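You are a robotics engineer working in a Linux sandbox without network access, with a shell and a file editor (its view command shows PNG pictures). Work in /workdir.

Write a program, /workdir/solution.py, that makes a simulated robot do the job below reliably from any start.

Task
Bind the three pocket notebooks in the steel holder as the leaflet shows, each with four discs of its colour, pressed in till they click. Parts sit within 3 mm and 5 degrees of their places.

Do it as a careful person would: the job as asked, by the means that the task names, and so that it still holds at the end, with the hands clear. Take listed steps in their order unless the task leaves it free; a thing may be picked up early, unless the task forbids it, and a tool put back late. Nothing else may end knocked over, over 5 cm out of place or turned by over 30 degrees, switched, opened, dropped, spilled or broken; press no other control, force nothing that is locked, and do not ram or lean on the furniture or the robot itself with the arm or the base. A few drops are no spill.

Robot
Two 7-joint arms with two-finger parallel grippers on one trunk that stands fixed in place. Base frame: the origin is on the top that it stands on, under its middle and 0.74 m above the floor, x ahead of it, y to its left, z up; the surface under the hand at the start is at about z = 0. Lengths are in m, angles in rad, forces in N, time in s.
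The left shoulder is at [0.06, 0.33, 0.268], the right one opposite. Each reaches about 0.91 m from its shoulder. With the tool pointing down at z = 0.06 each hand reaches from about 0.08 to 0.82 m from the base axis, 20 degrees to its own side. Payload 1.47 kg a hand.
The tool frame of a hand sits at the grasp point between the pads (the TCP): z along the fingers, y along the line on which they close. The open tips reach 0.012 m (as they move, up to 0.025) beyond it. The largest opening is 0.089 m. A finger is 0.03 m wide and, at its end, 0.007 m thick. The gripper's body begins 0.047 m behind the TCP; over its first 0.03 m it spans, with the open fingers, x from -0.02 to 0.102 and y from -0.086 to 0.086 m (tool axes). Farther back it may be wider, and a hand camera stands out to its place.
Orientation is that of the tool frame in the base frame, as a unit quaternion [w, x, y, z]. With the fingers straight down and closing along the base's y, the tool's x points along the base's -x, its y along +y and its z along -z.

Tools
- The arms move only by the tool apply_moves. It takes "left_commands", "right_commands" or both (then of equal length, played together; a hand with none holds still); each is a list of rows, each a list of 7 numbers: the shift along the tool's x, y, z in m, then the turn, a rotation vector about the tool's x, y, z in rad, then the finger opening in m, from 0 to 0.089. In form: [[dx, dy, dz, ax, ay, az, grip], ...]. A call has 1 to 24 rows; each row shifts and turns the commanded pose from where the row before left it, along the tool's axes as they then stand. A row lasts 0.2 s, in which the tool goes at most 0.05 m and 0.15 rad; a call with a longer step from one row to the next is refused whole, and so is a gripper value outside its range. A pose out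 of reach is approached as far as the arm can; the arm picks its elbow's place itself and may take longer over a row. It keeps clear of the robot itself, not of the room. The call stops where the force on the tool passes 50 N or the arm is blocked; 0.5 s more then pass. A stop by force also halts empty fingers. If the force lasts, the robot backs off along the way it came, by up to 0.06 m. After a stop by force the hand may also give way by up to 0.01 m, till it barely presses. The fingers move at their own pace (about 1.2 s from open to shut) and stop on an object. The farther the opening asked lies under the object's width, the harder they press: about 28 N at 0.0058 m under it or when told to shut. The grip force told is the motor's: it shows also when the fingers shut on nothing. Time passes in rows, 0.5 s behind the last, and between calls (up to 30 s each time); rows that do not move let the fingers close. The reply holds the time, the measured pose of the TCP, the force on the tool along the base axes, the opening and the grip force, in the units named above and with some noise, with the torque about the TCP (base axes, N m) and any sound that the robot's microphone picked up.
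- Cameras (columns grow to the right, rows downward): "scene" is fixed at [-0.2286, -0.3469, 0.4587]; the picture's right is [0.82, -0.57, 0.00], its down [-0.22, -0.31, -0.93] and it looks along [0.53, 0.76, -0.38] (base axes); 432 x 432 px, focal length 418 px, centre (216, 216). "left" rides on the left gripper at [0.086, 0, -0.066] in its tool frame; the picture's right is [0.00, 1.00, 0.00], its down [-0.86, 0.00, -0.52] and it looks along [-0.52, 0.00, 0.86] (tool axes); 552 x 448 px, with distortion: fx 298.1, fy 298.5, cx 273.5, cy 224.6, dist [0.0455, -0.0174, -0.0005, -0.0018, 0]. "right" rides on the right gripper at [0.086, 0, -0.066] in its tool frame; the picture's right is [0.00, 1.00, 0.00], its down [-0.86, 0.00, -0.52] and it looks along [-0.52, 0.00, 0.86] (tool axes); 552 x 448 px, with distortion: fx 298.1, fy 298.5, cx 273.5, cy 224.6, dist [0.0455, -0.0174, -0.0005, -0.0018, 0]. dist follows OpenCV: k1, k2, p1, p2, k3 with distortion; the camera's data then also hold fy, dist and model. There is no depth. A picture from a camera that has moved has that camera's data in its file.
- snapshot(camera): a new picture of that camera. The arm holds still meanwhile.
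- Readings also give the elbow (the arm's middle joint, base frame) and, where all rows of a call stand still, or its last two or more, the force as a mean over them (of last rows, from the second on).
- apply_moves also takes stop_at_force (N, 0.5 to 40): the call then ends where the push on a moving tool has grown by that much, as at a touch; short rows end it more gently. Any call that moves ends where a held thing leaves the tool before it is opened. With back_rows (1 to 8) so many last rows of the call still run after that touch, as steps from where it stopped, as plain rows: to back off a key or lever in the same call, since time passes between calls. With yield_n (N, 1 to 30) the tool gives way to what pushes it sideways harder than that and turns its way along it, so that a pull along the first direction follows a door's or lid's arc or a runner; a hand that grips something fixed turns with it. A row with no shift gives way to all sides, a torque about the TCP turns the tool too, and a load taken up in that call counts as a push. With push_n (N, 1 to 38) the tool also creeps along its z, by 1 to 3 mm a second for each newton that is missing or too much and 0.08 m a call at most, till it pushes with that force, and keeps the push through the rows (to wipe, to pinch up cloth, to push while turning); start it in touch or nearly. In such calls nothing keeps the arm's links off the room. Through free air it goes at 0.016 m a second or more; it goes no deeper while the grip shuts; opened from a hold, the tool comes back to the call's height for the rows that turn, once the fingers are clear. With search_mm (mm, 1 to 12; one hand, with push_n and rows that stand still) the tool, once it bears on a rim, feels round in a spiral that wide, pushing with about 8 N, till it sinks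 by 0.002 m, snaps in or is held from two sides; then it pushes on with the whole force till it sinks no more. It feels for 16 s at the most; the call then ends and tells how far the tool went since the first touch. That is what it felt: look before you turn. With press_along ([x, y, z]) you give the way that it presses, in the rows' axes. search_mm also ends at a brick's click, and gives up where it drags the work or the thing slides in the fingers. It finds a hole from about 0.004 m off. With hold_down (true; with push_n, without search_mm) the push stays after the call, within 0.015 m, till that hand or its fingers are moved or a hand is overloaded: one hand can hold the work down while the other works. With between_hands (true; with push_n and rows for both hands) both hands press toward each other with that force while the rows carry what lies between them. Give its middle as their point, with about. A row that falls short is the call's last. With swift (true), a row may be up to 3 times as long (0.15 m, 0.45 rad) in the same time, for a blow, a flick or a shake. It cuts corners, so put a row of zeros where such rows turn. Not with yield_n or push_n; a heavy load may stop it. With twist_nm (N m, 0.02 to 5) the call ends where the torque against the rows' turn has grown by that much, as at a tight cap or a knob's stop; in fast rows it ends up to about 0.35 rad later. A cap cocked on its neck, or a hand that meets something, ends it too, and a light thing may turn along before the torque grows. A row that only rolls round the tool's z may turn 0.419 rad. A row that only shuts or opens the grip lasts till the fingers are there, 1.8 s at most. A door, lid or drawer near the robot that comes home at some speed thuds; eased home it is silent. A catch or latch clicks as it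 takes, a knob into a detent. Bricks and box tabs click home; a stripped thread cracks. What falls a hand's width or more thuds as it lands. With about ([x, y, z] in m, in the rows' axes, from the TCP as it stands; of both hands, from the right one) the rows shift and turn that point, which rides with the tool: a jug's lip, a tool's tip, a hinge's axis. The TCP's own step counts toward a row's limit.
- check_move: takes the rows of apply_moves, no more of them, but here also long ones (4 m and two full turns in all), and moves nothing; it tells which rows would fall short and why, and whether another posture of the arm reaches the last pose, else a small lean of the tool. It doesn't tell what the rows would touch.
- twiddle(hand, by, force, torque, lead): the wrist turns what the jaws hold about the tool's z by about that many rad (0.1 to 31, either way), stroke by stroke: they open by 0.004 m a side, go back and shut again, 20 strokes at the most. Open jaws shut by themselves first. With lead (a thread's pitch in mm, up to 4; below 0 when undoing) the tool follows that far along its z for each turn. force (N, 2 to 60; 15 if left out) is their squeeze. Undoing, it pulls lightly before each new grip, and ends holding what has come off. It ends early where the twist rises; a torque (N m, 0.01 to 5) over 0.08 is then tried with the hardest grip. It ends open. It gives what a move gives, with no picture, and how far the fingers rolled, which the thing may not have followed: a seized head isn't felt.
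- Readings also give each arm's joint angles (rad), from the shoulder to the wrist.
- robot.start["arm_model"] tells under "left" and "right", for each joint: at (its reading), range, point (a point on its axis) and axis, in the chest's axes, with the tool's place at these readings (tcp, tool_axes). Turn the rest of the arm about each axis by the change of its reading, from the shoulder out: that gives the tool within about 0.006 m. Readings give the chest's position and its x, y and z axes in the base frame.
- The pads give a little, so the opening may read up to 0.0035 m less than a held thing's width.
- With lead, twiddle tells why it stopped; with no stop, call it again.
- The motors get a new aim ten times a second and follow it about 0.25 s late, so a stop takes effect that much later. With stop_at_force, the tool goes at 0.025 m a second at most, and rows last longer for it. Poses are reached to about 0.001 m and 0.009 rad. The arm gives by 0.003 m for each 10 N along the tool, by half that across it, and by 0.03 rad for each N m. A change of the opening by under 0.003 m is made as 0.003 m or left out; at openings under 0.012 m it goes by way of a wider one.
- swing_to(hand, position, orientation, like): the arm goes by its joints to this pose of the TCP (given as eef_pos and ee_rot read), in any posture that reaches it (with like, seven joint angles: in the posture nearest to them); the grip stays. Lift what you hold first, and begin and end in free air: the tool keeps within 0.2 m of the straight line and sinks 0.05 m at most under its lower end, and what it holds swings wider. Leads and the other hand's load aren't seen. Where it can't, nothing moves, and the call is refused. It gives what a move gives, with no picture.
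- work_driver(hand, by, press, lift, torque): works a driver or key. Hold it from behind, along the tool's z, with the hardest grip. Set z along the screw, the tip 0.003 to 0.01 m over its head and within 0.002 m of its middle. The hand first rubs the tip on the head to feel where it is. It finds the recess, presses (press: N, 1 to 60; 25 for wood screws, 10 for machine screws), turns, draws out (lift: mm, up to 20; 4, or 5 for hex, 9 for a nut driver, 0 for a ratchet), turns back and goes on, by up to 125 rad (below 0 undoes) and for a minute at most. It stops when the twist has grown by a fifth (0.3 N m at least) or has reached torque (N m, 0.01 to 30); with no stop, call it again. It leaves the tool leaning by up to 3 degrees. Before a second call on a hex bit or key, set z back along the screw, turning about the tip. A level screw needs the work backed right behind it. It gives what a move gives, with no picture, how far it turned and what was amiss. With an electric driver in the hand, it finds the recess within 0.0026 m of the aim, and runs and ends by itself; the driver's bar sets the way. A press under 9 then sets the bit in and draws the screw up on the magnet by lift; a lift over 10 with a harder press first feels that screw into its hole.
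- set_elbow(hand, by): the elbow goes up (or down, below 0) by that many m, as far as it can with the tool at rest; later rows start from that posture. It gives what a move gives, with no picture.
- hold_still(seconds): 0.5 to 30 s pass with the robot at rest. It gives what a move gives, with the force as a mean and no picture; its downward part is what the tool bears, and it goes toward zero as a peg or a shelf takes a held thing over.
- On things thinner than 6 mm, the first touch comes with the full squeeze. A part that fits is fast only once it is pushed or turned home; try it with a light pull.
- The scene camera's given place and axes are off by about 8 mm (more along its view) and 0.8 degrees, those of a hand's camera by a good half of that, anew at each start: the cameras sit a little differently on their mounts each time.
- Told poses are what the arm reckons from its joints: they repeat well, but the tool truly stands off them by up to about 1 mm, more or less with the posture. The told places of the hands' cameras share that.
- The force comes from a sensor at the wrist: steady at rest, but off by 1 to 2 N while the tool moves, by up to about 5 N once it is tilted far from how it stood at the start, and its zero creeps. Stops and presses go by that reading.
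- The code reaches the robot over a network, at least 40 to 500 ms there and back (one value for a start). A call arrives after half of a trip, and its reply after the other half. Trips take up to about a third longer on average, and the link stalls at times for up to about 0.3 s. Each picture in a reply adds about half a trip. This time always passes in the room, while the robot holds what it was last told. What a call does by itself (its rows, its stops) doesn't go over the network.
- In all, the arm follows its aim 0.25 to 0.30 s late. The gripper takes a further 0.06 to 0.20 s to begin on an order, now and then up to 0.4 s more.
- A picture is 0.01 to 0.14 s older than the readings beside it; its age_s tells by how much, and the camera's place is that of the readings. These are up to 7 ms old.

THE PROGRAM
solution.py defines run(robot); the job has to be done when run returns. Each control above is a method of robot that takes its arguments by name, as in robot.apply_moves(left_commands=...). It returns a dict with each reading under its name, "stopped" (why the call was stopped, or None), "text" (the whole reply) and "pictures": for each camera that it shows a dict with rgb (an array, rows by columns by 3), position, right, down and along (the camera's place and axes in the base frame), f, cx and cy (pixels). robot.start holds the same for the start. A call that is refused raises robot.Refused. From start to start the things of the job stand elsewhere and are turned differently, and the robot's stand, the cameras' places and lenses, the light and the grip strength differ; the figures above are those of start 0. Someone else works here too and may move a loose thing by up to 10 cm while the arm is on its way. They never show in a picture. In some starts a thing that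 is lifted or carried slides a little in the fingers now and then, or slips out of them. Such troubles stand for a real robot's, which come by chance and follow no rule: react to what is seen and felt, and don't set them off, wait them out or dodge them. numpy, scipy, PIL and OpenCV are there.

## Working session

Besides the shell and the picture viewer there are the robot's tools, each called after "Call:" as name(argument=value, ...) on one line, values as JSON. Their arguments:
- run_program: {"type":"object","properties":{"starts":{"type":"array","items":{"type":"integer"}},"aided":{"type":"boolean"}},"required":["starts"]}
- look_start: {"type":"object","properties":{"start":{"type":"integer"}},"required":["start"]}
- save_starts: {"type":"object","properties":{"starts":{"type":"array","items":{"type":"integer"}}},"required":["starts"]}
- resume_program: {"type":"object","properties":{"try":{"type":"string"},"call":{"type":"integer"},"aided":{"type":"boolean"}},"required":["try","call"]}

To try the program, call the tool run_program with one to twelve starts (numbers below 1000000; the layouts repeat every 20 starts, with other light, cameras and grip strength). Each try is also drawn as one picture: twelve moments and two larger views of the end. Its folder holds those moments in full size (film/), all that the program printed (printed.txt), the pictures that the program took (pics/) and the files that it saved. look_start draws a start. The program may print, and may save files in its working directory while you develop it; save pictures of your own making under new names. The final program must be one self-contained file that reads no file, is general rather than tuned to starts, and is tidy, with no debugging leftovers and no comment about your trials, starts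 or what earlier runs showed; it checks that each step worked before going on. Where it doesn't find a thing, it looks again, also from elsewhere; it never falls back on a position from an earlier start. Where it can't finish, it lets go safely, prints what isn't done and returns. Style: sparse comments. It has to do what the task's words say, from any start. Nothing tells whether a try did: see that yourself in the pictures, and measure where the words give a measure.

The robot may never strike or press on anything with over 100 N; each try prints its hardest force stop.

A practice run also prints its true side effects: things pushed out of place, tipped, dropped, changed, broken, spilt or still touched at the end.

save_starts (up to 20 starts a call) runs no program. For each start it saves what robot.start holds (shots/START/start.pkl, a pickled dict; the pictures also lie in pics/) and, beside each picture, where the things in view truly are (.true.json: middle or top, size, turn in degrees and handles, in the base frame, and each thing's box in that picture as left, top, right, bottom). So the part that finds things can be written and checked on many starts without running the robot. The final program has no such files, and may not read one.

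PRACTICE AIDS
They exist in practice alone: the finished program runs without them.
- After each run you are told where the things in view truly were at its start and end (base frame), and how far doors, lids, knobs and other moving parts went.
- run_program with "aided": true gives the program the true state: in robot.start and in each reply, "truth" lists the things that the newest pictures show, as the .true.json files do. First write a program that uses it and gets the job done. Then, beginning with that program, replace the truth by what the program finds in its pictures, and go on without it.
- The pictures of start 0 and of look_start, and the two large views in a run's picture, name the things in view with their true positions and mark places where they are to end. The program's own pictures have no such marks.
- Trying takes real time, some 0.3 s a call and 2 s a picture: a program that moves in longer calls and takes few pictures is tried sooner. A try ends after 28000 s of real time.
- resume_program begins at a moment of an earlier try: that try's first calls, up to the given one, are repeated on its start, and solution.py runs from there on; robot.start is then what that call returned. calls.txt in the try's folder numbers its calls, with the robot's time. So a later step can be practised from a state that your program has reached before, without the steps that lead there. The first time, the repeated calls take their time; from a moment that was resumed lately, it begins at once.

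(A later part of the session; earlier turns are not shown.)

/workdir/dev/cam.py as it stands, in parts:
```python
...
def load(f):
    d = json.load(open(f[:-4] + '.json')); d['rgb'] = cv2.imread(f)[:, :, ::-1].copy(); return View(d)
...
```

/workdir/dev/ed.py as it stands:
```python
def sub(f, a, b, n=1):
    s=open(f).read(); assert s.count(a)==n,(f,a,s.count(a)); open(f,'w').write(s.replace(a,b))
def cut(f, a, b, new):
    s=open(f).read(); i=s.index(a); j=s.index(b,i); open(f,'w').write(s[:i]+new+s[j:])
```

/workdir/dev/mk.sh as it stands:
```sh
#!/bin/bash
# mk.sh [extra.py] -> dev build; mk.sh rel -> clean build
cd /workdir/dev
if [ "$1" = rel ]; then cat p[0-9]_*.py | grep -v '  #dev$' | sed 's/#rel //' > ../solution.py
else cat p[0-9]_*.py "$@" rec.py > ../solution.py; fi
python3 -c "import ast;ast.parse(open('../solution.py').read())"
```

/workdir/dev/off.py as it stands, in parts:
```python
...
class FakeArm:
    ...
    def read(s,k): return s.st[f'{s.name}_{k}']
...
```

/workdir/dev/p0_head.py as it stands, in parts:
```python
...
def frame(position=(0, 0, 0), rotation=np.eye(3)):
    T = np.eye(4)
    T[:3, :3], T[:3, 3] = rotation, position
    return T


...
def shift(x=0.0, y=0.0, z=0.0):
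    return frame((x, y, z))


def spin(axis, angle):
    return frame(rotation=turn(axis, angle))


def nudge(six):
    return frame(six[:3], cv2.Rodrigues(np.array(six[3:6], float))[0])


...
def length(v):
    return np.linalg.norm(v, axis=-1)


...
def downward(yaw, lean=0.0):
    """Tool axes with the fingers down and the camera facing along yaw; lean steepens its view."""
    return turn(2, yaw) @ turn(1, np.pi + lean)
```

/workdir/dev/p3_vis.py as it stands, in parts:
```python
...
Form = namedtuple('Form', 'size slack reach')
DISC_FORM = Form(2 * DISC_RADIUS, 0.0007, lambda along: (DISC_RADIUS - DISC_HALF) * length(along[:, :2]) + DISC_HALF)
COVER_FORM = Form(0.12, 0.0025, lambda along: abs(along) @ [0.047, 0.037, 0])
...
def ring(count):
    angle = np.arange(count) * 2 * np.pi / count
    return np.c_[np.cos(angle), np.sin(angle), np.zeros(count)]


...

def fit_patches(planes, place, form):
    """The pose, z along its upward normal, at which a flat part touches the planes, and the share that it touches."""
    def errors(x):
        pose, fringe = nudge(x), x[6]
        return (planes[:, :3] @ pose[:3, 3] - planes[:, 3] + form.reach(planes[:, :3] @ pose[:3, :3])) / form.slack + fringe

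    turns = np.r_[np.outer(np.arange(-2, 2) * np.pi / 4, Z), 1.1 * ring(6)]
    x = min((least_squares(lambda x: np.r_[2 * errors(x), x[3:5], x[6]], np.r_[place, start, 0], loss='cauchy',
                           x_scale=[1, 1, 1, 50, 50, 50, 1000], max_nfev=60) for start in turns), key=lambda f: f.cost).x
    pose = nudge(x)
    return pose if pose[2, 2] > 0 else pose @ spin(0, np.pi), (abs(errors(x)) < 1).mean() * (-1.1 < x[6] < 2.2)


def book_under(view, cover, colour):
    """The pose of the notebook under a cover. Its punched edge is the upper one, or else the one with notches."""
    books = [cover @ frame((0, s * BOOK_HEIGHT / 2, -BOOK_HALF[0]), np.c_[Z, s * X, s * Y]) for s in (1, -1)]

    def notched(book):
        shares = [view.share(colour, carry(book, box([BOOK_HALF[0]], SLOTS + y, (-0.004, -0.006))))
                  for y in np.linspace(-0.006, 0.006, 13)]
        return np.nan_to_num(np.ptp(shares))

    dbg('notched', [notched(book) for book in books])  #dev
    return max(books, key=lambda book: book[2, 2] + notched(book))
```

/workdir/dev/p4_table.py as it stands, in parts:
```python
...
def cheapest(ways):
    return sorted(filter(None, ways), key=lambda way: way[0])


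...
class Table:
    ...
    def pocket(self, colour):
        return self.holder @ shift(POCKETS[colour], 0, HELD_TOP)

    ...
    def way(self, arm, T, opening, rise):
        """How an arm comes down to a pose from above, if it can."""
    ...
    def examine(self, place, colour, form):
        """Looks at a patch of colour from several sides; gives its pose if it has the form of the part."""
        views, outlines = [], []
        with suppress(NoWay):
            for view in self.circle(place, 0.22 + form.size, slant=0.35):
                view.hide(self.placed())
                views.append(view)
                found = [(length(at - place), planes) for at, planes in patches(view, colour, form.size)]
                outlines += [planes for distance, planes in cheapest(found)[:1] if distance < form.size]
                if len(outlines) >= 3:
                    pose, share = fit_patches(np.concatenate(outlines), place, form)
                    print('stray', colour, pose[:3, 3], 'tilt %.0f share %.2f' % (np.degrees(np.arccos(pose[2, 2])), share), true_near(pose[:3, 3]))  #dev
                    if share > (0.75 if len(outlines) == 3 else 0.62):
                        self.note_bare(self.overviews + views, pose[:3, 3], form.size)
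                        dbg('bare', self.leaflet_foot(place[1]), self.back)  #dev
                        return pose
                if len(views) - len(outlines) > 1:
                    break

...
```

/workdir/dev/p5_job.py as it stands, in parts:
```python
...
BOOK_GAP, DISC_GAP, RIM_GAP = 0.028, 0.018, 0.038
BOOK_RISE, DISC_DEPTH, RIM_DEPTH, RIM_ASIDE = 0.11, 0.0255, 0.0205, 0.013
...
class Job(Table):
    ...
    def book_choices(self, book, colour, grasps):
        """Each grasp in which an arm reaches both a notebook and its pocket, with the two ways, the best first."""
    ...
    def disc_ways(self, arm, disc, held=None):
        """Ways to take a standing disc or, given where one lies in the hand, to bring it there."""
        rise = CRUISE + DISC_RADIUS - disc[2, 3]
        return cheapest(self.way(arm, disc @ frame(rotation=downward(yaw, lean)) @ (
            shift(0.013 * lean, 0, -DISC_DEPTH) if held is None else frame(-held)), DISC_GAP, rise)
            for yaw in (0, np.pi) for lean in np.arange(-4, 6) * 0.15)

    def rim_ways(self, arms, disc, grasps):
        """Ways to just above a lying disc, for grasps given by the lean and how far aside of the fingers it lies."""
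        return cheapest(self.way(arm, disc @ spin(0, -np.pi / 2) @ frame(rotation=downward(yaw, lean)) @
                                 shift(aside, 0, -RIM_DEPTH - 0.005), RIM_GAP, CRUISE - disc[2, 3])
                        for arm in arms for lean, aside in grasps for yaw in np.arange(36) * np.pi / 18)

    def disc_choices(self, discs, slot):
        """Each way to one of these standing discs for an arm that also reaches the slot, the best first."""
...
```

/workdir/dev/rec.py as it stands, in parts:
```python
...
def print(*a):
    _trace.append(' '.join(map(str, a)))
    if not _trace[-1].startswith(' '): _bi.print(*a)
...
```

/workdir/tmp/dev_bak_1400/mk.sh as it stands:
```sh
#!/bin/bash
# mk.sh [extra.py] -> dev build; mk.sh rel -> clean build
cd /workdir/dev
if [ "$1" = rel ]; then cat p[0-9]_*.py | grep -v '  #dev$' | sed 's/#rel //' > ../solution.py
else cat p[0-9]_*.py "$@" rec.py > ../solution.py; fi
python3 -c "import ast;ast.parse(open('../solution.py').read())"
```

```bash
cd /workdir/dev; cat p5_job.py; cat rec.py; cat ed.py; cat x_rest.py x_books.py x_drop.py
```

```text
# ---------------------------------------------------------------- the job

BOOK_GAP, DISC_GAP, RIM_GAP = 0.028, 0.018, 0.038
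BOOK_RISE, DISC_DEPTH, RIM_DEPTH, RIM_ASIDE = 0.11, 0.0255, 0.0205, 0.013
BOOK_GRASPS, CORNER_GRASPS = (
    [frame((0, end * along, -0.014 + 0.005 * abs(lean)), downward(end * np.pi / 2, lean)) @ shift(z=-0.006)
     for end in (1, -1) for lean, along in kinds] for kinds in (
        ((0, 0), (.25, .005), (-.25, 0), (.5, .015), (.5, .03), (.75, .03), (.9, .036), (1.05, .038)),
        ((0, .055), (0, -.055), (.4, .06), (.8, .058))))
EDGE_GRASPS = [frame((0.012, along, -0.037), np.c_[-s * Y, s * Z, -X]) for along in (0.034, -0.034) for s in (1, -1)]
RIM_GRASPS = [(0, 0), (.03, .01), (-.03, -.01), (.25, .012), (.5, .012), (.75, .012), (-.25, -.0135), (-.5, -.0135)]
BOOK_TRIES = 0.001 * np.array([(0, 0), (0, 4), (0, -4), (3, 0), (-3, 0), (0, 8), (0, -8)])


class Job(Table):
    def work(self):
        for survey in (self.survey_holder, self.survey_discs, self.survey_books):
            self.persist(survey)
        for colour in COLOURS:
            self.persist(self.stand_book, colour, survey=self.survey_books)
        for _ in range(2):
            for place in self.open_slots():
                with suppress(Trouble):
                    self.persist(self.fit_disc, *place, survey=self.survey_discs)
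                self.free_hands()
            self.persist(self.inspect)
            if not self.open_slots():
                break

    def open_slots(self):
        return [place for place in itertools.product(COLOURS, range(len(SLOTS))) if place not in self.fitted]

    def persist(self, step, *arguments, survey=None):
        """Does a step; after a mishap it frees the hands, looks anew and tries again."""
        for attempt in range(6 if survey else 2):
            try:
                if attempt:
                    self.overviews.clear()
                    self.free_hands()
                    if survey:
                        survey()
                return step(*arguments)
            except (Trouble, self.robot.Refused) as trouble:
                reason = str(trouble)
                print('setback:', reason)
                print('   at', step.__name__, arguments, '#%d' % self.robot.n, odd_things())  #dev
        raise Trouble(reason)

    def put_down(self, ways):
        way = self.approach(ways)
        way.arm.go(shift(z=0.03) @ way.pose)
        self.push_down(way.arm, way.pose, 2, 0.002)
        way.arm.set_grip(way.opening)

    def free_hands(self):
        """Puts back what a hand still holds, and lifts the hands."""
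        for arm in sorted(self.arms, key=lambda arm: len(arm.load)):
            if len(arm.load) and arm.source.posture is not None:
                self.put_down([arm.source])
            elif len(arm.load):
                self.put_down(self.lay_ways(arm, arm.load[:, 2:].sum(1).max(), arm.source.opening))
            elif arm.grip == 0:
                arm.set_grip(arm.source.opening)
            arm.rise()

    def leave(self):
        with suppress(Trouble, self.robot.Refused):
            self.free_hands()
        for arm in self.arms:
            with suppress(Trouble, self.robot.Refused):
                if len(arm.load):
                    arm.line(shift(z=-arm.lowest(arm.joints)[0]) @ arm.aim, 0.004, stop_at_force=3)
                    arm.set_grip(arm.source.opening)
                arm.rise()
                if not arm.stays:
                    arm.park()

    def hover(self, pick, height):
        """A picture from that height over a grasp."""
        self.prepare(pick.arm)
        pick.arm.set_grip(pick.opening)
        self.approach([pick])
        pick.arm.go(shift(z=height) @ pick.pose, settle=2)
        return pick.arm.look()

    def grasp(self, way, width, step=0.004):
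        arm = way.arm
        arm.line(way.pose, step, stop_at_force=4)
        if length((arm.pose - way.pose)[:3, 3]) > 0.008:
            raise Trouble('something is in the way of the fingers')
        arm.source = way
        if not -0.003 < arm.set_grip(0) - width < 0.0025:
            raise Trouble('the fingers missed the part')

    def push_down(self, arm, goal, force, step, steer=0.0):
        """Goes down through the goal till it clicks or pushes with that force; gives the height over the goal."""
        zero, clicks = arm.read('force')[2], self.clicks
        arm.line(shift(z=-0.002) @ goal, step, stop_at_force=3)
        for _ in range(20):
            if self.clicks > clicks or arm.read('force')[2] - zero > force or arm.pose[2, 3] < goal[2, 3] - 0.007:
                break
            arm.line(shift(*steer * (goal - arm.pose)[:2, 3], -0.0022) @ arm.aim, 0.0012)
        return arm.pose[2, 3] - goal[2, 3]

    def inspect(self):
        """Looks the bound notebooks over; a disc that is not seen from any side counts as missing."""
        unseen = set(self.fitted)
        for view in self.circle(self.holder[:3, 3] + HELD_TOP * Z, 0.22):
            unseen = {place for place in unseen if not in_slot(view, self.slot(*place), place[0])}
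            dbg('inspect', unseen)  #dev
            if not unseen:
                break
        self.fitted -= unseen

    # -------- from hand to hand

    def meetings(self, giver, offsets):
        """Poses and postures in which the two hands stand at one of these offsets, the best first."""
        arms, options = (giver, giver.other), []
        for axes in Rotation.random(6000, self.random).as_matrix():
            T = frame(self.random.uniform((0.22, -0.15, 0.24), (0.38, 0.15, 0.36)), axes)
            poses = T, T @ offsets[self.random.integers(len(offsets))]
            if all(P[2, 2] < 0 and P[1, 2] * np.sign(arm.kin.shoulder[1]) < -0.2 for arm, P in zip(arms, poses)):
                costs, paths = zip(*(arm.plan([P @ shift(z=-0.12), P]) for arm, P in zip(arms, poses)))
                if np.isfinite(sum(costs)):
                    a, b = (arm.kin.balls(path[1])[0] for arm, path in zip(arms, paths))
                    gaps = length(a[:, None] - b) - RADII[:, None] - RADII
                    gaps[TOOL, TOOL] = np.inf
                    if gaps.min() > 0.02:
                        options.append((sum(costs), poses, paths))
        return cheapest(options)

    def hand_over(self, giver, held, grasps, opening, width):
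        """Passes a part to the other hand, which takes it in one of these grasps; gives its pose in that hand."""
        taker = giver.other
        taker.set_grip(opening)
        for _, (here, there), paths in self.meetings(giver, [held @ grasp for grasp in grasps])[:5]:
            dbg('meeting', _, here[:3, 3], here[:3, 2], there[:3, 2])  #dev
            try:
                giver.travel(paths[0][1])
                giver.stays = True
                taker.travel(paths[1][0])
                if taker.reaches(there):
                    break
            except NoWay:
                pass
            finally:
                giver.stays = False
        else:
            raise NoWay('the hands cannot meet')
        try:
            taker.go(there @ shift(z=-0.045), 0.015, settle=1)
            taker.look()  #dev
            self.grasp(Way(0, taker, None, there, opening), width, 0.003)
        except Trouble:
            taker.set_grip(opening)
            taker.line(there @ shift(z=-0.12))
            raise
        held = inverse(taker.pose) @ giver.pose @ held
        held[1, 3] = 0
        taker.load = np.c_[carry(inverse(taker.pose) @ giver.pose, giver.load[:, :3]), giver.load[:, 3]]
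        giver.set_grip(giver.source.opening)
        giver.go(here @ shift(z=-0.12), 0.015)
        return held

    def lay_ways(self, arm, height, opening):
        """Ways for a hand to come down to that height over a bare part of the table."""
        spots = [spot for spot in carry(self.holder, box(np.arange(-.14, .13, .03), np.arange(-.3, .05, .03), [0.02]))
                 if all(length((abs(carry(into, spot)) - half).clip(0)) > 0.03 for into, half in self.solids()[1:])]
        return [self.way(arm, frame((x, y, height), downward(yaw)), opening, CRUISE)
                for x, y, _ in spots for yaw in np.arange(4) * np.pi / 2]

    # -------- notebooks

    def book_choices(self, book, colour, grasps):
        """Each grasp in which an arm reaches both a notebook and its pocket, with the two ways, the best first."""
        options = []
        for arm, grasp in itertools.product(self.arms, grasps):
            pick, place = (self.way(arm, at @ grasp, BOOK_GAP, BOOK_RISE) for at in (book, self.pocket(colour)))
            if pick and place:
                options.append((pick.cost + place.cost + 0.1 * length(pick.posture - place.posture), grasp, pick, place))
        return cheapest(options)

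    def lift_book(self, pick, book, width):
        """Gives the notebook's pose in the tool's frame."""
        arm = pick.arm
        self.grasp(pick, width)
        held = inverse(arm.pose) @ book
        arm.load = np.c_[carry(held, BOOK_CORNERS), np.zeros(8)]
        arm.go(shift(z=0.02) @ arm.aim, 0.006)
        return held

    def take_book(self, colour):
        """Lifts a standing notebook; gives the way to its pocket and its pose in the hand."""
        book = self.racked[colour]
        choices = self.book_choices(book, colour, BOOK_GRASPS) or self.book_choices(book, colour, CORNER_GRASPS)
        if not choices:
            raise NoWay(f'no arm reaches both the {colour} notebook and its pocket')
        _, grasp, pick, place = choices[0]
        dbg('BOOK', colour, pick.arm.name, pick.cost, place.cost, grasp[1, 3], np.arcsin(grasp[2, 0]))  #dev
        seen, share = trace_book(self.hover(pick, 0.048), book, LEVEL)
        dbg('racked', (inverse(book) @ seen)[:3, 3], heading(seen) - heading(book), share)  #dev
        if share < 0.55:
            self.vacant.append(book)
            raise Trouble(f'the {colour} notebook is not where it was')
        return place, self.lift_book(pick._replace(pose=seen @ grasp), seen, 2 * BOOK_HALF[0])

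    def fetch_book(self, colour):
        """The same for a fallen notebook. One that lies is taken by its edges and passed to the other hand."""
        cover = self.find_stray(colour, 1, COVER_FORM)
        book = book_under(self.look_at(cover[:3, 3], 0.22), cover, colour)
        print('fallen', carry(book, -0.037 * Z), book[:3, 2], true_near(carry(book, -0.037 * Z), 0.03), '#%d' % self.robot.n)  #dev
        choices = self.book_choices(book, colour, BOOK_GRASPS) or self.book_choices(book, colour, CORNER_GRASPS)
        if choices:
            _, grasp, pick, place = choices[0]
            self.hover(pick, 0.07)
            pick.arm.go(book @ shift(z=0.04) @ grasp)
            return place, self.lift_book(pick, book, 2 * BOOK_HALF[0])
        for pick in cheapest(self.way(arm, book @ grasp, OPEN, CRUISE) for arm in self.arms for grasp in EDGE_GRASPS):
            taker = pick.arm.other
            grasps = [grasp for grasp in BOOK_GRASPS if hands_apart(pick.pose, OPEN, book @ grasp, BOOK_GAP) > 0.012
                      and self.way(taker, self.pocket(colour) @ grasp, BOOK_GAP, BOOK_RISE)]
            print('edge', pick.arm.name, pick.cost, len(grasps))  #dev
            if grasps:
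                self.hover(pick, 0.04)
                pick.arm.line(pick.pose @ shift(z=0.012), 0.002, stop_at_force=3)
                held = self.lift_book(pick._replace(pose=pick.arm.pose @ shift(z=-0.006)), book, BOOK_HEIGHT)
                held = self.hand_over(pick.arm, held, grasps, BOOK_GAP, 2 * BOOK_HALF[0])
                return self.way(taker, self.pocket(colour) @ inverse(held), BOOK_GAP, BOOK_RISE), held
        raise NoWay(f'no hand gets at the fallen {colour} notebook')

    def stand_book(self, colour):
        place, held = self.take_book(colour) if colour in self.racked else self.fetch_book(colour)
        arm = self.approach([place]).arm
        arm.go(shift(z=0.055) @ self.pocket(colour) @ inverse(held), settle=2)
        view = arm.look()
        seen, share = trace_book(view, view.tool @ held, [.001, .005, .005, 0, 0, 0])
        slide = inverse(view.tool @ held) @ seen
        dbg('in hand', slide[:3, 3], rotvec(slide), share, carry(view.tool @ held, -0.037 * Z), true_near(carry(seen, -0.037 * Z), 0.04))  #dev
        if share > 0.5 and (length(slide[:3, 3]) > 0.0035 or length(rotvec(slide)) > 0.045):
            held = held @ slide
            print('slid', colour, (slide[:3, 3] * 1e3).round(1), rotvec(slide)[0].round(3))  #dev
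        view.hide([carry(seen, BOOK_CORNERS), *self.placed()])
        holder, share = refine(view, self.holder, HOLDER_EDGES, LEVEL / 5, (4, 2))
        dbg('holder', holder[:3, 3] - self.holder[:3, 3], heading(holder), share)  #dev
        pocket = (holder if share > 0.5 else self.holder) @ shift(POCKETS[colour], 0, HELD_TOP)
        for x, y in BOOK_TRIES:
            goal = pocket @ shift(x, y) @ inverse(held)
            arm.go(shift(z=0.04) @ goal, settle=1)
            if self.push_down(arm, goal, 4, 0.002) < 0.008:
                break
            print('book high', colour, (arm.pose - goal)[2, 3].round(4))  #dev
            arm.line(shift(z=0.006) @ arm.pose)
        else:
            raise Trouble(f'the {colour} notebook does not enter its pocket')
        arm.line(shift(z=0.0005) @ arm.pose)
        arm.set_grip(BOOK_GAP)
        arm.go(shift(z=0.048) @ goal, settle=2)
        seen, share = refine(arm.look(), pocket, BOOK_EDGES, [.002, .002, .005, .03, 0, .03], (10, 5, 2))
        dbg('standing', (inverse(pocket) @ seen)[:3, 3], rotvec(inverse(pocket) @ seen), share)  #dev
        if share < 0.5 or length((seen - pocket)[:3, 3]) > 0.005:
            raise Trouble(f'the {colour} notebook does not stand in its pocket')
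        self.standing.add(colour)
        self.racked.pop(colour, None)

    # -------- discs

    def disc_ways(self, arm, disc, held=None):
        """Ways to take a standing disc or, given where one lies in the hand, to bring it there."""
        rise = CRUISE + DISC_RADIUS - disc[2, 3]
        return cheapest(self.way(arm, disc @ frame(rotation=downward(yaw, lean)) @ (
            shift(0.013 * lean, 0, -DISC_DEPTH) if held is None else frame(-held)), DISC_GAP, rise)
            for yaw in (0, np.pi) for lean in np.arange(-4, 6) * 0.15)

    def rim_ways(self, arms, disc, grasps):
        """Ways to just above a lying disc, for grasps given by the lean and how far aside of the fingers it lies."""
        return cheapest(self.way(arm, disc @ spin(0, -np.pi / 2) @ frame(rotation=downward(yaw, lean)) @
                                 shift(aside, 0, -RIM_DEPTH - 0.005), RIM_GAP, CRUISE - disc[2, 3])
                        for arm in arms for lean, aside in grasps for yaw in np.arange(36) * np.pi / 18)

    def disc_choices(self, discs, slot):
        """Each way to one of these standing discs for an arm that also reaches the slot, the best first."""
        options = []
        for arm in self.arms:
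            places = self.disc_ways(arm, slot, DISC_DEPTH * Z)
            for disc in discs if places else ():
                for pick in self.disc_ways(arm, disc):
                    ahead = min(way.cost + 0.1 * length(way.posture - pick.posture) for way in places)
                    options.append((pick.cost + ahead + 0.3 * (not arm.calibrated), disc, pick))
        return cheapest(options)

    def sight_disc(self, pick, disc, colour, least):
        """Goes over a disc and looks; gives the corrected way and the disc's pose."""
        seen, score = find_disc(self.hover(pick, 0.042), disc, colour, 0.008)
        dbg('seat', (inverse(disc) @ seen)[:3, 3], score, seen[:3, 3], true_near(seen[:3, 3]))  #dev
        if score < least:
            self.vacant.append(disc)
            raise Trouble(f'the {colour} disc is not where it was')
        return pick._replace(pose=seen @ inverse(disc) @ pick.pose), seen

    def lift_disc(self, pick, disc, width, step):
        """Gives the disc's middle in the tool's frame."""
        arm = pick.arm
        arm.go(pick.pose @ shift(z=-0.02))
        self.grasp(pick, width, step)
        self.seats = {i: colour for i, colour in self.seats.items() if length((self.seat(i) - disc)[:3, 3]) > 0.015}
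        held = carry(inverse(arm.pose), disc[:3, 3]) * [1, 0, 1]
        arm.load = np.array([[*held, DISC_RADIUS]])
        arm.go(shift(z=0.012) @ arm.aim, 0.004)
        return held

    def take_disc(self, colour, slot):
        choices = self.disc_choices([self.seat(i) for i, c in self.seats.items() if c == colour], slot)
        if not choices:
            return self.fetch_disc(colour, slot)
        _, disc, pick = choices[0]
        dbg('DISC', colour, pick.arm.name, pick.cost, np.arcsin(pick.pose[2, 0]))  #dev
        return pick.arm, self.lift_disc(*self.sight_disc(pick, disc, colour, 0.48), 2 * DISC_HALF, 0.004)

    def fetch_disc(self, colour, slot):
        """Picks up a fallen disc. One that lies is taken by its rim and passed to the other hand."""
        flat = self.find_stray(colour, -1, DISC_FORM)
        if flat[2, 2] > np.cos(0.16):
            flat = shift(*flat[:2, 3], max(flat[2, 3], DISC_HALF))
        disc = flat @ spin(2, np.arctan2(flat[2, 0], -flat[2, 1])) @ spin(0, np.pi / 2)
        givers = [arm for arm in self.arms if self.disc_ways(arm.other, slot, DISC_DEPTH * Z)]
        by_faces = [pick for _, _, pick in self.disc_choices([disc], slot)]
        by_rim = self.rim_ways(givers, disc, [(0.04, RIM_ASIDE)])
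        ways = by_faces or by_rim or self.rim_ways(self.arms, disc, RIM_GRASPS)
        print('ways', len(by_faces), len(by_rim), len(ways), [(w.arm.name, round(w.cost, 2)) for w in ways[:1]], '#%d' % self.robot.n)  #dev
        if not ways:
            raise NoWay(f'no hand gets at the fallen {colour} disc')
        pick, disc = self.sight_disc(ways[0], disc, colour, 0.3)
        arm = pick.arm
        if by_faces:
            return arm, self.lift_disc(pick, disc, 2 * DISC_HALF, 0.002)
        self.lift_disc(pick._replace(pose=pick.pose @ shift(z=0.0085)), disc, 2 * DISC_RADIUS, 0.0012)
        if by_rim:
            held = frame((-RIM_ASIDE, 0, RIM_DEPTH), np.c_[-Y, Z, -X])
            grasps = [frame(rotation=downward(yaw)) @ shift(z=-DISC_DEPTH - 0.001) for yaw in (0, np.pi)]
            return arm.other, self.hand_over(arm, held, grasps, DISC_GAP, 2 * DISC_HALF)[:3, 3]
        self.put_down(self.lay_ways(arm, RIM_DEPTH + 0.0075, RIM_GAP))
        self.lost_at = arm.pose[:2, 3]
        raise Trouble(f'the fallen {colour} disc had to be moved into the open')

    def press_disc(self, arm, slot, grasp):
        """Presses till it clicks. Stopped high, it tries further along the edge; else further across it."""
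        along, across = [0, 1.5, -1.5, 3, -3], [0, -3, 3, -6, 6]
        clicks = self.clicks
        while along and across:
            goal = slot @ shift(0.001 * across[0], 0.001 * along[0]) @ grasp
            arm.go(shift(z=0.02) @ goal)
            height = self.push_down(arm, goal, 17, 0.0012, steer=1.0)
            dbg('pushed', height, arm.read('force'))  #dev
            if self.clicks > clicks:
                return
            print('no click', round(height, 4), (arm.pose - goal)[:2, 3], true_near(slot[:3, 3]))  #dev
            arm.line(shift(z=0.02) @ goal)
            (along if height > 0.004 else across).pop(0)
        raise Trouble('the disc does not click in')

    def fit_disc(self, colour, number):
        arm, held = self.take_disc(colour, self.slot(colour, number))
        slot = self.slot(colour, number)
        grasp = inverse(slot) @ self.approach(self.disc_ways(arm, slot, held)).pose
        arm.go(shift(z=0.028) @ slot @ grasp, settle=2)
        book, share = refine(arm.look(), self.pocket(colour), BOOK_EDGES, LEVEL / 4, (6, 3, 2))
        dbg('in hand', carry(arm.pose, held), true_near(carry(arm.pose, held), 0.02))  #dev
        dbg('book', (book - self.pocket(colour))[:3, 3], share)  #dev
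        if share > 0.35:
            slot = book @ shift(0, SLOTS[number], DISC_SEATED)
        self.press_disc(arm, slot, grasp)
        self.fitted.add((colour, number))
        arm.load = NO_LOAD
        arm.line(shift(z=0.0005) @ arm.pose)
        arm.set_grip(DISC_GAP)
        arm.line(shift(z=0.04) @ arm.aim, settle=2)
        seen, score = find_disc(arm.look(), slot, colour, 0.004)  #dev
        dbg('after', (inverse(slot) @ seen)[:3, 3], score, true_near(slot[:3, 3]))  #dev
        #rel _, score = find_disc(arm.look(), slot, colour, 0.004)
        if score < 0.38:
            self.inspect()
        if (colour, number) not in self.fitted:
            raise Trouble(f'the {colour} disc did not stay in its slot')


def run(robot):
    job = Job(robot)
    try:
        job.work()
    except Trouble as trouble:
        print('stopped:', trouble)
    job.leave()
    undone = [f'{colour} notebook' for colour in COLOURS if colour not in job.standing]
    undone += [f'{colour} disc {number + 1}' for colour, number in job.open_slots()]
    print('not done: ' + ', '.join(undone) if undone else 'all three notebooks are bound')

import pickle as _pk, time as _tm
import builtins as _bi
_trace = []
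def print(*a):
    _trace.append(' '.join(map(str, a)))
    if not _trace[-1].startswith(' '): _bi.print(*a)
def dbg(*a): print('   ', *a)
_truth = []
def true_near(p, r=0.015):
    return [(t['name'][:4], t['centre'], t.get('yaw'), t.get('tilt')) for t in _truth if 'centre' in t and np.linalg.norm(np.subtract(t['centre'], p)) < r]
def odd_things():
    ok = {'bind': (.026, .088, .087), 'pock': (.049, .045)}
    return [(t['name'][:4], t['centre'], t.get('yaw'), t.get('tilt')) for t in _truth if 'centre' in t and t['name'][:4] in ok and min(abs(t['centre'][2] - z) for z in ok[t['name'][:4]]) > .0015]
class _Rec:
    def __init__(s, r):
        s._r = r; s.start = r.start; s.Refused = r.Refused; s.log = [('start', {}, r.start)]; s.last = r.start; s.n = 0
    def __getattr__(s, name):
        def call(**k):
            t = _tm.time(); s.n += 1
            try: r = getattr(s._r, name)(**k)
            except s.Refused as e:
                print('  #%d %s REFUSED %s %s' % (s.n, name, e, k)); s.log.append((name, k, str(e))); raise
            s.log.append((name, k, r)); _truth[:] = r.get('truth') or _truth
            h = k.get('hand') or ('left' if 'left_commands' in k else 'right')
            if 'clock' in r:
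                extra = {a: b for a, b in r.items() if not a.startswith(('left', 'right', 'chest', 'clock', 'text', 'truth', 'pictures', 'arm_model', 'stopped in', 'head')) and b}
                if 'stopped' in extra: extra['stopped'] = extra['stopped'].split(';')[0].replace('the force on the tool changed by as much as was asked', 'touch')
                print('  #%d %s %s t%.0f' % (s.n, name[:5], h[0], r['clock']), len(k.get(h + '_commands', [])), {a: b for a, b in k.items() if a not in (h + '_commands', 'hand', 'position', 'orientation', 'like')} or '',
                      r[h + '_eef_pos'], 'F', r[h + '_force'], 'op', r[h + '_opening'], r[h + '_finger_force'],
                      ('q %s dq %.2f' % (np.round(r[h + '_joint angles'], 2).tolist(), abs(np.array(r[h + '_joint angles']) - k['like']).max()) if 'like' in k else ''), extra or '')
            else: print('  #%d %s %s' % (s.n, name, k.get('camera', r['text'])))
            return r
        return call
_run = run
def run(robot):
    r = _Rec(robot)
    np.set_printoptions(precision=4, suppress=True, linewidth=200)
    try: _run(r)
    finally:
        open('trace.txt', 'w').write('\n'.join(_trace) + '\n')
        _pk.dump([(n, k, {**x, 'pictures': {c: {a: b for a, b in p.items() if a != 'rgb'} for c, p in x['pictures'].items()}} if isinstance(x, dict) else x) for n, k, x in r.log], open('log.pkl', 'wb'))
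def sub(f, a, b, n=1):
    s=open(f).read(); assert s.count(a)==n,(f,a,s.count(a)); open(f,'w').write(s.replace(a,b))
def cut(f, a, b, new):
    s=open(f).read(); i=s.index(a); j=s.index(b,i); open(f,'w').write(s[:i]+new+s[j:])


def run(robot):
    job = Job(robot)
    job.standing = set(COLOURS)
    try:
        for arm in job.arms: arm.set_grip(OPEN); arm.rise()
        job.survey_holder(); job.survey_discs()
        job.fitted = set(job.open_slots())
        for arm in job.arms: job.prepare(arm)
        job.inspect()
        print('open', job.open_slots())
        for place in job.open_slots():
            with suppress(Trouble):
                job.persist(job.fit_disc, *place, survey=job.survey_discs)
            job.free_hands()
    except Trouble as t: print('T', t)
    job.leave()
    print('open', job.open_slots())


def find_holder(view):
    b = [t['centre'] for t in _truth if t['name'].startswith('pock')]
    return (frame((*np.mean(b, 0)[:2], 0)), 1) if len(b) == 3 else (frame(), 0)


def run(robot):
    job = Job(robot)
    job.lost_at = min(job.arms, key=lambda a: a.pose[2, 3]).pose[:2, 3]
    try:
        for s in (job.survey_holder, job.survey_discs, job.survey_books): job.persist(s)
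        print({c: b[:2, 3] for c, b in job.racked.items()})
        for colour in sorted(COLOURS, key=lambda c: c in job.racked): job.persist(job.stand_book, colour, survey=job.survey_books)
    except Trouble as t: print('T', t)
    print(job.standing)


def run(robot):
    job = Job(robot)
    for s in (job.survey_holder, job.survey_discs, job.survey_books): job.persist(s)
    for colour in COLOURS: job.persist(job.stand_book, colour, survey=job.survey_books)
    rnd = np.random.default_rng(int(job.holder[1, 3] * 1e5) % 1000)
    for colour, number in job.open_slots():
        try:
            seat, pick = job.disc_choice(colour, number)
            arm = pick.arm; job.prepare(arm)
            held = job.take_disc(colour, seat, pick)
            f = rnd.uniform(0.1, 1.9)
            if f < 1:
                rows = arm.rows_to(shift(z=0.094) @ arm.aim, 0.012)
            else:
                arm.rise()
                d = (job.slot(colour, number) - arm.aim)[:2, 3]
                rows = arm.rows_to(shift(*d) @ arm.aim, 0.025)
            k = int((f % 1) * len(rows))
            cmd = [[*map(float, r), 0.0 if i < k else 0.016] for i, r in enumerate(rows[:k + 3])]
            job.call('apply_moves', **{arm.name + '_commands': cmd})
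            arm.aim = arm.pose; arm.set_grip(DISC_GAP)
            dbg('DROP', f)
        except Trouble as t:
            print('trouble', t); job.free_hands()
    job.call('hold_still', seconds=3)
    seen = {}
    for y in (-0.2, 0):
        for v in itertools.islice(job.circle(job.holder[:3, 3] + [0, y, 0], 0.36), 2):
            seen.update({str(t[1]): t for t in odd_things()})
    for t in seen.values(): print((carry(inverse(job.tray), t[1]) * 1e3).round(), 'tilt', t[3])
    job.leave()
```

```bash
cd /workdir/dev; cp -r /workdir/dev /workdir/tmp/dev_bak_1445; cat > /tmp/e1.py <<'EOF'
exec(open('/workdir/dev/ed.py').read())
cut('p3_vis.py', 'def fit_patches', 'def book_under', '''def fit_patches(planes, place, form):
    """The pose, z along its upward normal, at which a flat part touches each view's planes, and the share it touches."""
    normals, distances = planes[..., :3], planes[..., 3]

    def errors(x):
        pose, fringe, offsets = nudge(x), x[6], x[7:].reshape(-1, 1, 2)
        gaps = normals @ pose[:3, 3] - distances + form.reach(normals @ pose[:3, :3])
        return (gaps / form.slack + fringe + (normals[..., :2] * offsets).sum(2)).ravel()

    def cost(x):
        return np.r_[2 * errors(x), x[3:5], x[6], np.repeat(0.3 * x[7:], 20)]

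    rest = np.zeros(1 + 2 * len(planes))
    turns = np.r_[np.outer(np.arange(-2, 2) * np.pi / 4, Z), 1.1 * ring(6)]
    fits = [least_squares(cost, np.r_[place, start, rest], loss='cauchy', x_scale=np.r_[1, 1, 1, 50, 50, 50, rest + 1000],
                          max_nfev=60) for start in turns]
    x = min(fits, key=lambda f: f.cost).x
    pose = nudge(x)
    return pose if pose[2, 2] > 0 else pose @ spin(0, np.pi), (abs(errors(x)) < 1).mean() * (-1.1 < x[6] < 2.2)


''')
sub('p3_vis.py', 'length(along[:, :2])', 'length(along[..., :2])')
sub('p4_table.py', 'fit_patches(np.concatenate(outlines), place, form)', 'fit_patches(np.array(outlines), place, form)')
EOF
python3 /tmp/e1.py; cat off.py; cat t22.py | head -40; ls /workdir/runs | tail -20
```

```text
import os,glob,json,pickle,time,sys
D=os.path.dirname(os.path.abspath(__file__))+'/'
exec(''.join(open(f).read() for f in sorted(glob.glob(D+'p[0-9]_*.py'))))
np.set_printoptions(precision=4,suppress=True,linewidth=190)
def dbg(*a): print('   ',*a)
class FakeArm:
    mount=Arm.mount
    def __init__(s,n): s.name=n; s.mounts=[]; s.camera_error=np.zeros(6)
    def read(s,k): return s.st[f'{s.name}_{k}']
    pose=Arm.pose
def load_run(d,keep=lambda n,st,p:True):
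    """views of a run, in order, with .n (call), .rgb, .st (last reading), .truth"""
    log=pickle.load(open(d+'/log.pkl','rb')); arms={h:FakeArm(h) for h in HANDS}; st=log[0][2]; out=[]
    files=sorted((f for f in glob.glob(d+'/pics/*.png') if '/000_' not in f),key=lambda f:int(os.path.basename(f).split('_')[0]))
    files=files[-sum(l[0]=='snapshot' for l in log):]
    for n,(name,k,r) in enumerate(log):
        if isinstance(r,dict) and 'clock' in r: st=r
        if name=='snapshot':
            f=files.pop(0)
            if k['camera']=='scene': continue
            a=arms[k['camera']]; a.st=st; p=dict(r['pictures'][k['camera']]); p['rgb']=cv2.imread(f)[:,:,::-1].copy()
            a.mounts.append(inverse(a.pose)@frame(p['position'],np.array([p['right'],p['down'],p['along']]).T))
            if not keep(n,a.read('opening'),p): continue
            v=View(p,a); v.rgb=p['rgb']; v.n=n; v.st=st; v.file=f; v.truth=r.get('truth'); out.append(v)
    return out,arms,log
def draw(v,items,sc=2,mask=True):
    im=cv2.resize(v.rgb[:,:,::-1],None,fx=sc,fy=sc,interpolation=cv2.INTER_CUBIC)
    if mask:
        c,_=cv2.findContours(cv2.resize(v.free,None,fx=sc,fy=sc).round().astype(np.uint8),cv2.RETR_LIST,cv2.CHAIN_APPROX_SIMPLE); cv2.drawContours(im,c,-1,(255,0,255),1)
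    for P in items:
        for u in v.project(P): cv2.circle(im,tuple(int(x) for x in ((u+.5)*sc-.5).round()),1,(0,255,0),-1)
    return im
import re
def load_cal(d,*k):
    vs,arms,log=load_run(d,*k); fing=list(HANDS); holder=None
    for l in open(d+'/trace.txt'):
        b=re.findall(r'\[(.*?)\]',l)
        if l.startswith('    fingers') and fing: arms[fing.pop(0)].camera_error=np.array(b[0].split(),float)
        if l.startswith('    calibrated'):
            arms[l.split()[1]].camera_error=np.array(b[0].split(),float); holder=frame(np.array(b[1].split(),float),turn(2,float(l.split()[-1])))
    for v in vs: v.hide()
    return vs,arms,log,holder
exec(open('/workdir/dev/off.py').read())
def dbg(*a): pass
class FR: pass
def job_of(d):
    log=pickle.load(open(d+'/log.pkl','rb')); r=FR(); r.start=log[0][2]; job=Job(r)
    t=open(d+'/trace.txt').read()
    l=[l for l in t.split('\n') if l.startswith('    calibrated')][-1]; b=re.findall(r'\[(.*?)\]',l)
    job.holder=frame(np.array(b[1].split(),float),turn(2,float(l.split()[-1])))
    tr=next(x for n,k,r in log if isinstance(r,dict) for x in r.get('truth') or () if x['name']=='disc rack')
    job.tray=frame([*tr['centre'][:2],0],turn(2,np.radians(tr['yaw']+90)))
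    job.choose_rests(); job.standing=set(COLOURS); job.fitted=set(job.open_slots()[:11])
    return job
def free(job,p):
    return all(length((abs(carry(into,p))-half).clip(0))>.0135 for into,half in job.solids()[1:]) and min(length(p[:2]-a.kin.shoulder[:2]) for a in job.arms)>.08
if __name__=='__main__':
  for d in sys.argv[1:]:
    job=job_of('/workdir/runs/'+d); slot=job.slot('blue',3); print(d,job.holder[:2,3],job.tray[:2,3])
    givers = [arm for arm in job.arms if job.disc_ways(arm.other, slot, DISC_DEPTH * Z)]
    for x in np.arange(job.holder[0,3]+.17,.06,-.03):
        s='%.2f '%x
        for y in job.holder[1,3]+np.arange(.15,-.42,-.03):
            p=np.array([x,y,.0025])
            if not free(job,p): s+=' #'; continue
            disc=frame(p)@spin(0,np.pi/2)
            job.bare=[(x+.012,y,.06)]; w=job.rim_ways(givers,disc,[(.04,RIM_ASIDE)])
            s+=' .' if w and w[0].cost<1.5 else ' :' if w else next((' %d'%i for i,g in enumerate(RIM_GRASPS) if job.rim_ways(job.arms,disc,[g])),' X')
        print(s)
025_start14
026_start15
027_start20
027_start23
027_start24
027_start26
027_start30
027_start31
027_start32
027_start37
027_start39
027_start40
027_start41
027_start42
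028_start42
029_start41
030_start42
031_start42
032_start42
033_start42
```

```bash
cd /workdir/dev; grep -n "def fit_patches" -A22 p3_vis.py; grep -n "fit_patches" p4_table.py; grep -n "DISC_FORM =" p3_vis.py
```

```text
385:def fit_patches(planes, place, form):
386-    """The pose, z along its upward normal, at which a flat part touches each view's planes, and the share it touches."""
387-    normals, distances = planes[..., :3], planes[..., 3]
388-
389-    def errors(x):
390-        pose, fringe, offsets = nudge(x), x[6], x[7:].reshape(-1, 1, 2)
391-        gaps = normals @ pose[:3, 3] - distances + form.reach(normals @ pose[:3, :3])
392-        return (gaps / form.slack + fringe + (normals[..., :2] * offsets).sum(2)).ravel()
393-
394-    def cost(x):
395-        return np.r_[2 * errors(x), x[3:5], x[6], np.repeat(0.3 * x[7:], 20)]
396-
397-    rest = np.zeros(1 + 2 * len(planes))
398-    turns = np.r_[np.outer(np.arange(-2, 2) * np.pi / 4, Z), 1.1 * ring(6)]
399-    fits = [least_squares(cost, np.r_[place, start, rest], loss='cauchy', x_scale=np.r_[1, 1, 1, 50, 50, 50, rest + 1000],
400-                          max_nfev=60) for start in turns]
401-    x = min(fits, key=lambda f: f.cost).x
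402-    pose = nudge(x)
403-    return pose if pose[2, 2] > 0 else pose @ spin(0, np.pi), (abs(errors(x)) < 1).mean() * (-1.1 < x[6] < 2.2)
404-
405-
406-def book_under(view, cover, colour):
407-    """The pose of the notebook under a cover. Its punched edge is the upper one, or else the one with notches."""
221:                    pose, share = fit_patches(np.array(outlines), place, form)
20:DISC_FORM = Form(2 * DISC_RADIUS, 0.0007, lambda along: (DISC_RADIUS - DISC_HALF) * length(along[..., :2]) + DISC_HALF)
```

```bash
cd /workdir/dev; cat > /tmp/e2.py <<'EOF'
exec(open('/workdir/dev/ed.py').read())
f='p5_job.py'
sub(f, '''        givers = [arm for arm in self.arms if self.disc_ways(arm.other, slot, DISC_DEPTH * Z)]
        by_faces = [pick for _, _, pick in self.disc_choices([disc], slot)]
        by_rim = self.rim_ways(givers, disc, [(0.04, RIM_ASIDE)])
''', '''        givers = {arm.other: way.cost for arm in self.arms for way in self.disc_ways(arm, slot, DISC_DEPTH * Z)[:1]}
        by_faces = [pick for _, _, pick in self.disc_choices([disc], slot)]
        by_rim = sorted(self.rim_ways(givers, disc, [(0.04, RIM_ASIDE)]), key=lambda way: way.cost + givers[way.arm])
''')
cut(f, 'BOOK_GRASPS, CORNER_GRASPS = (', 'EDGE_GRASPS', '''BOOK_TRIES = 0.001 * np.array([(0, 0), (0, 4), (0, -4), (3, 0), (-3, 0), (0, 8), (0, -8)])


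def top_grasps(*kinds):
    """Tool poses in a notebook's frame, each given by its lean and its place along the punched edge."""
    return [frame((0, end * along, -0.014 + 0.005 * abs(lean)), downward(end * np.pi / 2, lean)) @ shift(z=-0.006)
            for end in (1, -1) for lean, along in kinds]


BOOK_GRASPS = top_grasps((0, 0), (.25, .005), (-.25, 0), (.5, .015), (.5, .03), (.75, .03), (.9, .036), (1.05, .038))
CORNER_GRASPS = top_grasps((0, .055), (0, -.055), (.4, .06), (.8, .058))
''')
sub(f, '''(-.5, -.0135)]
BOOK_TRIES = 0.001 * np.array([(0, 0), (0, 4), (0, -4), (3, 0), (-3, 0), (0, 8), (0, -8)])
''', '''(-.5, -.0135)]
''')
cut(f, '    def book_choices', '    def lift_book', '''    def book_choices(self, book, colour):
        """Each grasp in which an arm reaches both a notebook and its pocket, with the two ways, the best first."""
        options = []
        for grasps in (BOOK_GRASPS, CORNER_GRASPS):
            for arm, grasp in itertools.product(self.arms, grasps):
                pick, place = (self.way(arm, at @ grasp, BOOK_GAP, BOOK_RISE) for at in (book, self.pocket(colour)))
                if pick and place:
                    cost = pick.cost + place.cost + 0.1 * length(pick.posture - place.posture)
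                    options.append((cost, grasp, pick, place))
            if options:
                break
        return cheapest(options)

''')
sub(f, 'self.book_choices(book, colour, BOOK_GRASPS) or self.book_choices(book, colour, CORNER_GRASPS)', 'self.book_choices(book, colour)', 2)
EOF
python3 /tmp/e2.py; cat > t30.py <<'EOF'
exec(open('/workdir/dev/off.py').read())
D=pickle.load(open('/workdir/tmp/stray.pkl','rb'))
R={}; t0=time.time()
for r,(name,c,p,tilt),at,o in D[::3]:
    kind=name[:6]+('' if name[:4]!='bind' else ' flat' if 80<tilt<100 and p[2]<.0235 and abs(p[2]-.014)>.001 else ' standing')
    P,sh=fit_patches(np.array(o),at,DISC_FORM)
    R.setdefault((kind,c),[]).append([length((P[:3,3]-p)[:2])*1e3,(P[2,3]-p[2])*1e3,np.degrees(np.arccos(P[2,2])),sh])
for k in sorted(R):
    a=np.array(R[k]); print(k,len(a)); print(np.percentile(a,[0,50,100],axis=0).round(2))
print((time.time()-t0)/len(D[::3]))
EOF
python3 t30.py; ./mk.sh
```

```text
('bindin flat', 'blue') 6
[[ 0.29 -0.3   1.43  0.85]
 [ 0.61  0.18  2.18  1.  ]
 [ 1.62  1.02  3.03  1.  ]]
('bindin flat', 'red') 2
[[ 0.32 -0.36  0.41  0.92]
 [ 0.54  0.46  1.91  0.93]
 [ 0.76  1.28  3.4   0.94]]
('bindin flat', 'yellow') 2
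[[ 0.03 -0.15  1.42  0.89]
 [ 0.55  0.17  2.63  0.95]
 [ 1.07  0.49  3.84  1.  ]]
('bindin standing', 'blue') 4
[[ 0.39 -2.1  86.25  0.87]
 [ 1.09 -0.04 87.75  0.94]
 [ 1.38  1.05 88.79  0.99]]
('bindin standing', 'red') 2
[[ 0.85 -2.04 80.06  0.78]
 [ 1.06 -0.71 83.62  0.79]
 [ 1.28  0.62 87.18  0.79]]
('bindin standing', 'yellow') 4
[[ 0.55 -1.02 85.37  0.45]
 [ 0.85  0.07 85.77  0.71]
 [ 1.52  0.69 87.06  0.86]]
('uretha', 'red') 1
[[ 1.98  4.7  37.46  0.  ]
 [ 1.98  4.7  37.46  0.  ]
 [ 1.98  4.7  37.46  0.  ]]
0.17512725648425875
```

```bash
cd /workdir/dev; ./mk.sh x_books.py
```

```text
(no output)
```

Call:
resume_program(try="016_start16", call=67, aided=true)

```text
start 16: the program ran to its end; ended at 328 s after 140 calls; force stops 0; side effects: none; picture: runs/034_start16/film.png
truly, at the start (base frame, m): pocket notebook middle [0.323, 0.52, 0.049], turned -72.0 degrees; pocket notebook middle [0.199, 0.48, 0.049], turned -72.0 degrees; binding disc middle [0.253, 0.085, 0.026], turned -76.0 degrees; binding disc middle [0.28, -0.026, 0.026], turned -76.0 degrees; binding disc middle [0.331, 0.026, 0.026], turned -76.0 degrees; binding disc middle [0.382, 0.077, 0.026], turned -76.0 degrees; binding disc middle [0.271, 0.011, 0.026], turned -76.0 degrees; binding disc middle [0.313, 0.1, 0.026], turned -76.0 degrees; binding disc middle [0.34, -0.011, 0.026], turned -76.0 degrees; binding disc middle [0.373, 0.114, 0.026], turned -76.0 degrees; binding disc middle [0.262, 0.048, 0.026], turned -76.0 degrees; binding disc middle [0.322, 0.063, 0.026], turned -76.0 degrees; binding disc middle [0.391, 0.04, 0.026], turned -76.0 degrees; binding disc middle [0.4, 0.003, 0.026], turned -76.0 degrees; disc rack middle [0.325,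 0.044, 0.01], turned -76.0 degrees; leaflet middle [0.584, 0.31, 0.133], turned -103.0 degrees
truly, at the end (base frame, m): pocket notebook middle [0.272, 0.275, 0.045], turned -90.0 degrees; pocket notebook middle [0.337, 0.274, 0.045], turned -90.0 degrees; pocket notebook middle [0.402, 0.275, 0.045], turned -90.0 degrees; binding disc middle [0.253, 0.085, 0.026], turned -76.0 degrees; binding disc middle [0.28, -0.026, 0.026], turned -76.0 degrees; binding disc middle [0.331, 0.026, 0.026], turned -76.0 degrees; binding disc middle [0.382, 0.077, 0.026], turned -76.0 degrees; binding disc middle [0.271, 0.011, 0.026], turned -76.0 degrees; binding disc middle [0.313, 0.1, 0.026], turned -76.0 degrees; binding disc middle [0.34, -0.011, 0.026], turned -76.0 degrees; binding disc middle [0.373, 0.114, 0.026], turned -76.0 degrees; binding disc middle [0.262, 0.048, 0.026], turned -76.0 degrees; binding disc middle [0.322, 0.063, 0.026], turned -76.0 degrees; binding disc middle [0.391, 0.04, 0.026], turned -76.0 degrees; binding disc middle [0.4, 0.003, 0.026], turned -76.0 degrees; leaflet middle [0.584, 0.31, 0.133], turned -103.0 degrees
{'red': array([0.2615, 0.4993]), 'blue': array([0.246, 0.433])}
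stray yellow [0.3961 0.3977 0.0179] tilt 3 share 0.86 [('pock', [0.396, 0.396, 0.01], -24.0, 94)]
fallen [0.3962 0.3974 0.0125] [-0.4072 -0.9124  0.0407] [('pock', [0.396, 0.396, 0.01], -24.0, 94)] #49
edge left 0.40599216135550686 5
{'red', 'yellow', 'blue'}
```

Call:
resume_program(try="016_start14", call=69, aided=true)

```text
start 14: the program ran to its end; ended at 469 s after 244 calls; force stops 0; side effects: pocket blue is still touched; picture: runs/035_start14/film.png
truly, at the start (base frame, m): pocket notebook middle [0.302, 0.514, 0.049], turned -102.0 degrees; pocket notebook middle [0.366, 0.5, 0.049], turned -102.0 degrees; binding disc middle [0.255, 0.162, 0.026], turned -88.0 degrees; binding disc middle [0.259, 0.048, 0.026], turned -88.0 degrees; binding disc middle [0.32, 0.089, 0.026], turned -88.0 degrees; binding disc middle [0.38, 0.129, 0.026], turned -88.0 degrees; binding disc middle [0.258, 0.086, 0.026], turned -88.0 degrees; binding disc middle [0.316, 0.165, 0.026], turned -88.0 degrees; binding disc middle [0.321, 0.051, 0.026], turned -88.0 degrees; binding disc middle [0.378, 0.167, 0.026], turned -88.0 degrees; binding disc middle [0.256, 0.124, 0.026], turned -88.0 degrees; binding disc middle [0.318, 0.127, 0.026], turned -88.0 degrees; binding disc middle [0.382, 0.091, 0.026], turned -88.0 degrees; binding disc middle [0.383, 0.053, 0.026], turned -88.0 degrees; leaflet middle [0.537, 0.208, 0.133], turned -94.0 degrees; thumb nut middle [0.357, -0.06, 0.017], turned 90.0 degrees
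truly, at the end (base frame, m): pocket notebook middle [0.309, 0.512, 0.05], turned -102.0 degrees; pocket notebook middle [0.366, 0.501, 0.049], turned -102.0 degrees; pocket notebook middle [0.272, 0.49, 0.043], turned -102.0 degrees; binding disc middle [0.255, 0.162, 0.026], turned -88.0 degrees; binding disc middle [0.259, 0.048, 0.026], turned -88.0 degrees; binding disc middle [0.32, 0.089, 0.026], turned -88.0 degrees; binding disc middle [0.38, 0.129, 0.026], turned -88.0 degrees; binding disc middle [0.258, 0.086, 0.026], turned -88.0 degrees; binding disc middle [0.316, 0.165, 0.026], turned -88.0 degrees; binding disc middle [0.321, 0.051, 0.026], turned -88.0 degrees; binding disc middle [0.378, 0.167, 0.026], turned -88.0 degrees; binding disc middle [0.256, 0.124, 0.026], turned -88.0 degrees; binding disc middle [0.318, 0.127, 0.026], turned -88.0 degrees; binding disc middle [0.382, 0.091, 0.026], turned -88.0 degrees; binding disc middle [0.383, 0.053, 0.026], turned -88.0 degrees; notebook rack middle [0.302, 0.514, 0.013], turned -102.0 degrees
{'yellow': array([0.3648, 0.5009]), 'blue': array([0.3131, 0.5107])}
stray red [0.3081 0.5156 0.0501] tilt 81 share 0.68 [('pock', [0.308, 0.512, 0.049], -102.0, 11)]
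stray red [0.3056 0.5085 0.0418] tilt 80 share 0.72 [('pock', [0.308, 0.512, 0.049], -102.0, 11)]
setback: a red part is not found
stray red [0.3066 0.5137 0.0472] tilt 79 share 0.61 [('pock', [0.308, 0.512, 0.049], -102.0, 11)]
stray red [0.302  0.5146 0.0448] tilt 73 share 0.69 [('pock', [0.308, 0.512, 0.049], -102.0, 11)]
setback: a red part is not found
setback: something is in the way of the fingers
setback: something is in the way of the fingers
setback: something is in the way of the fingers
setback: something is in the way of the fingers
T something is in the way of the fingers
set()
```

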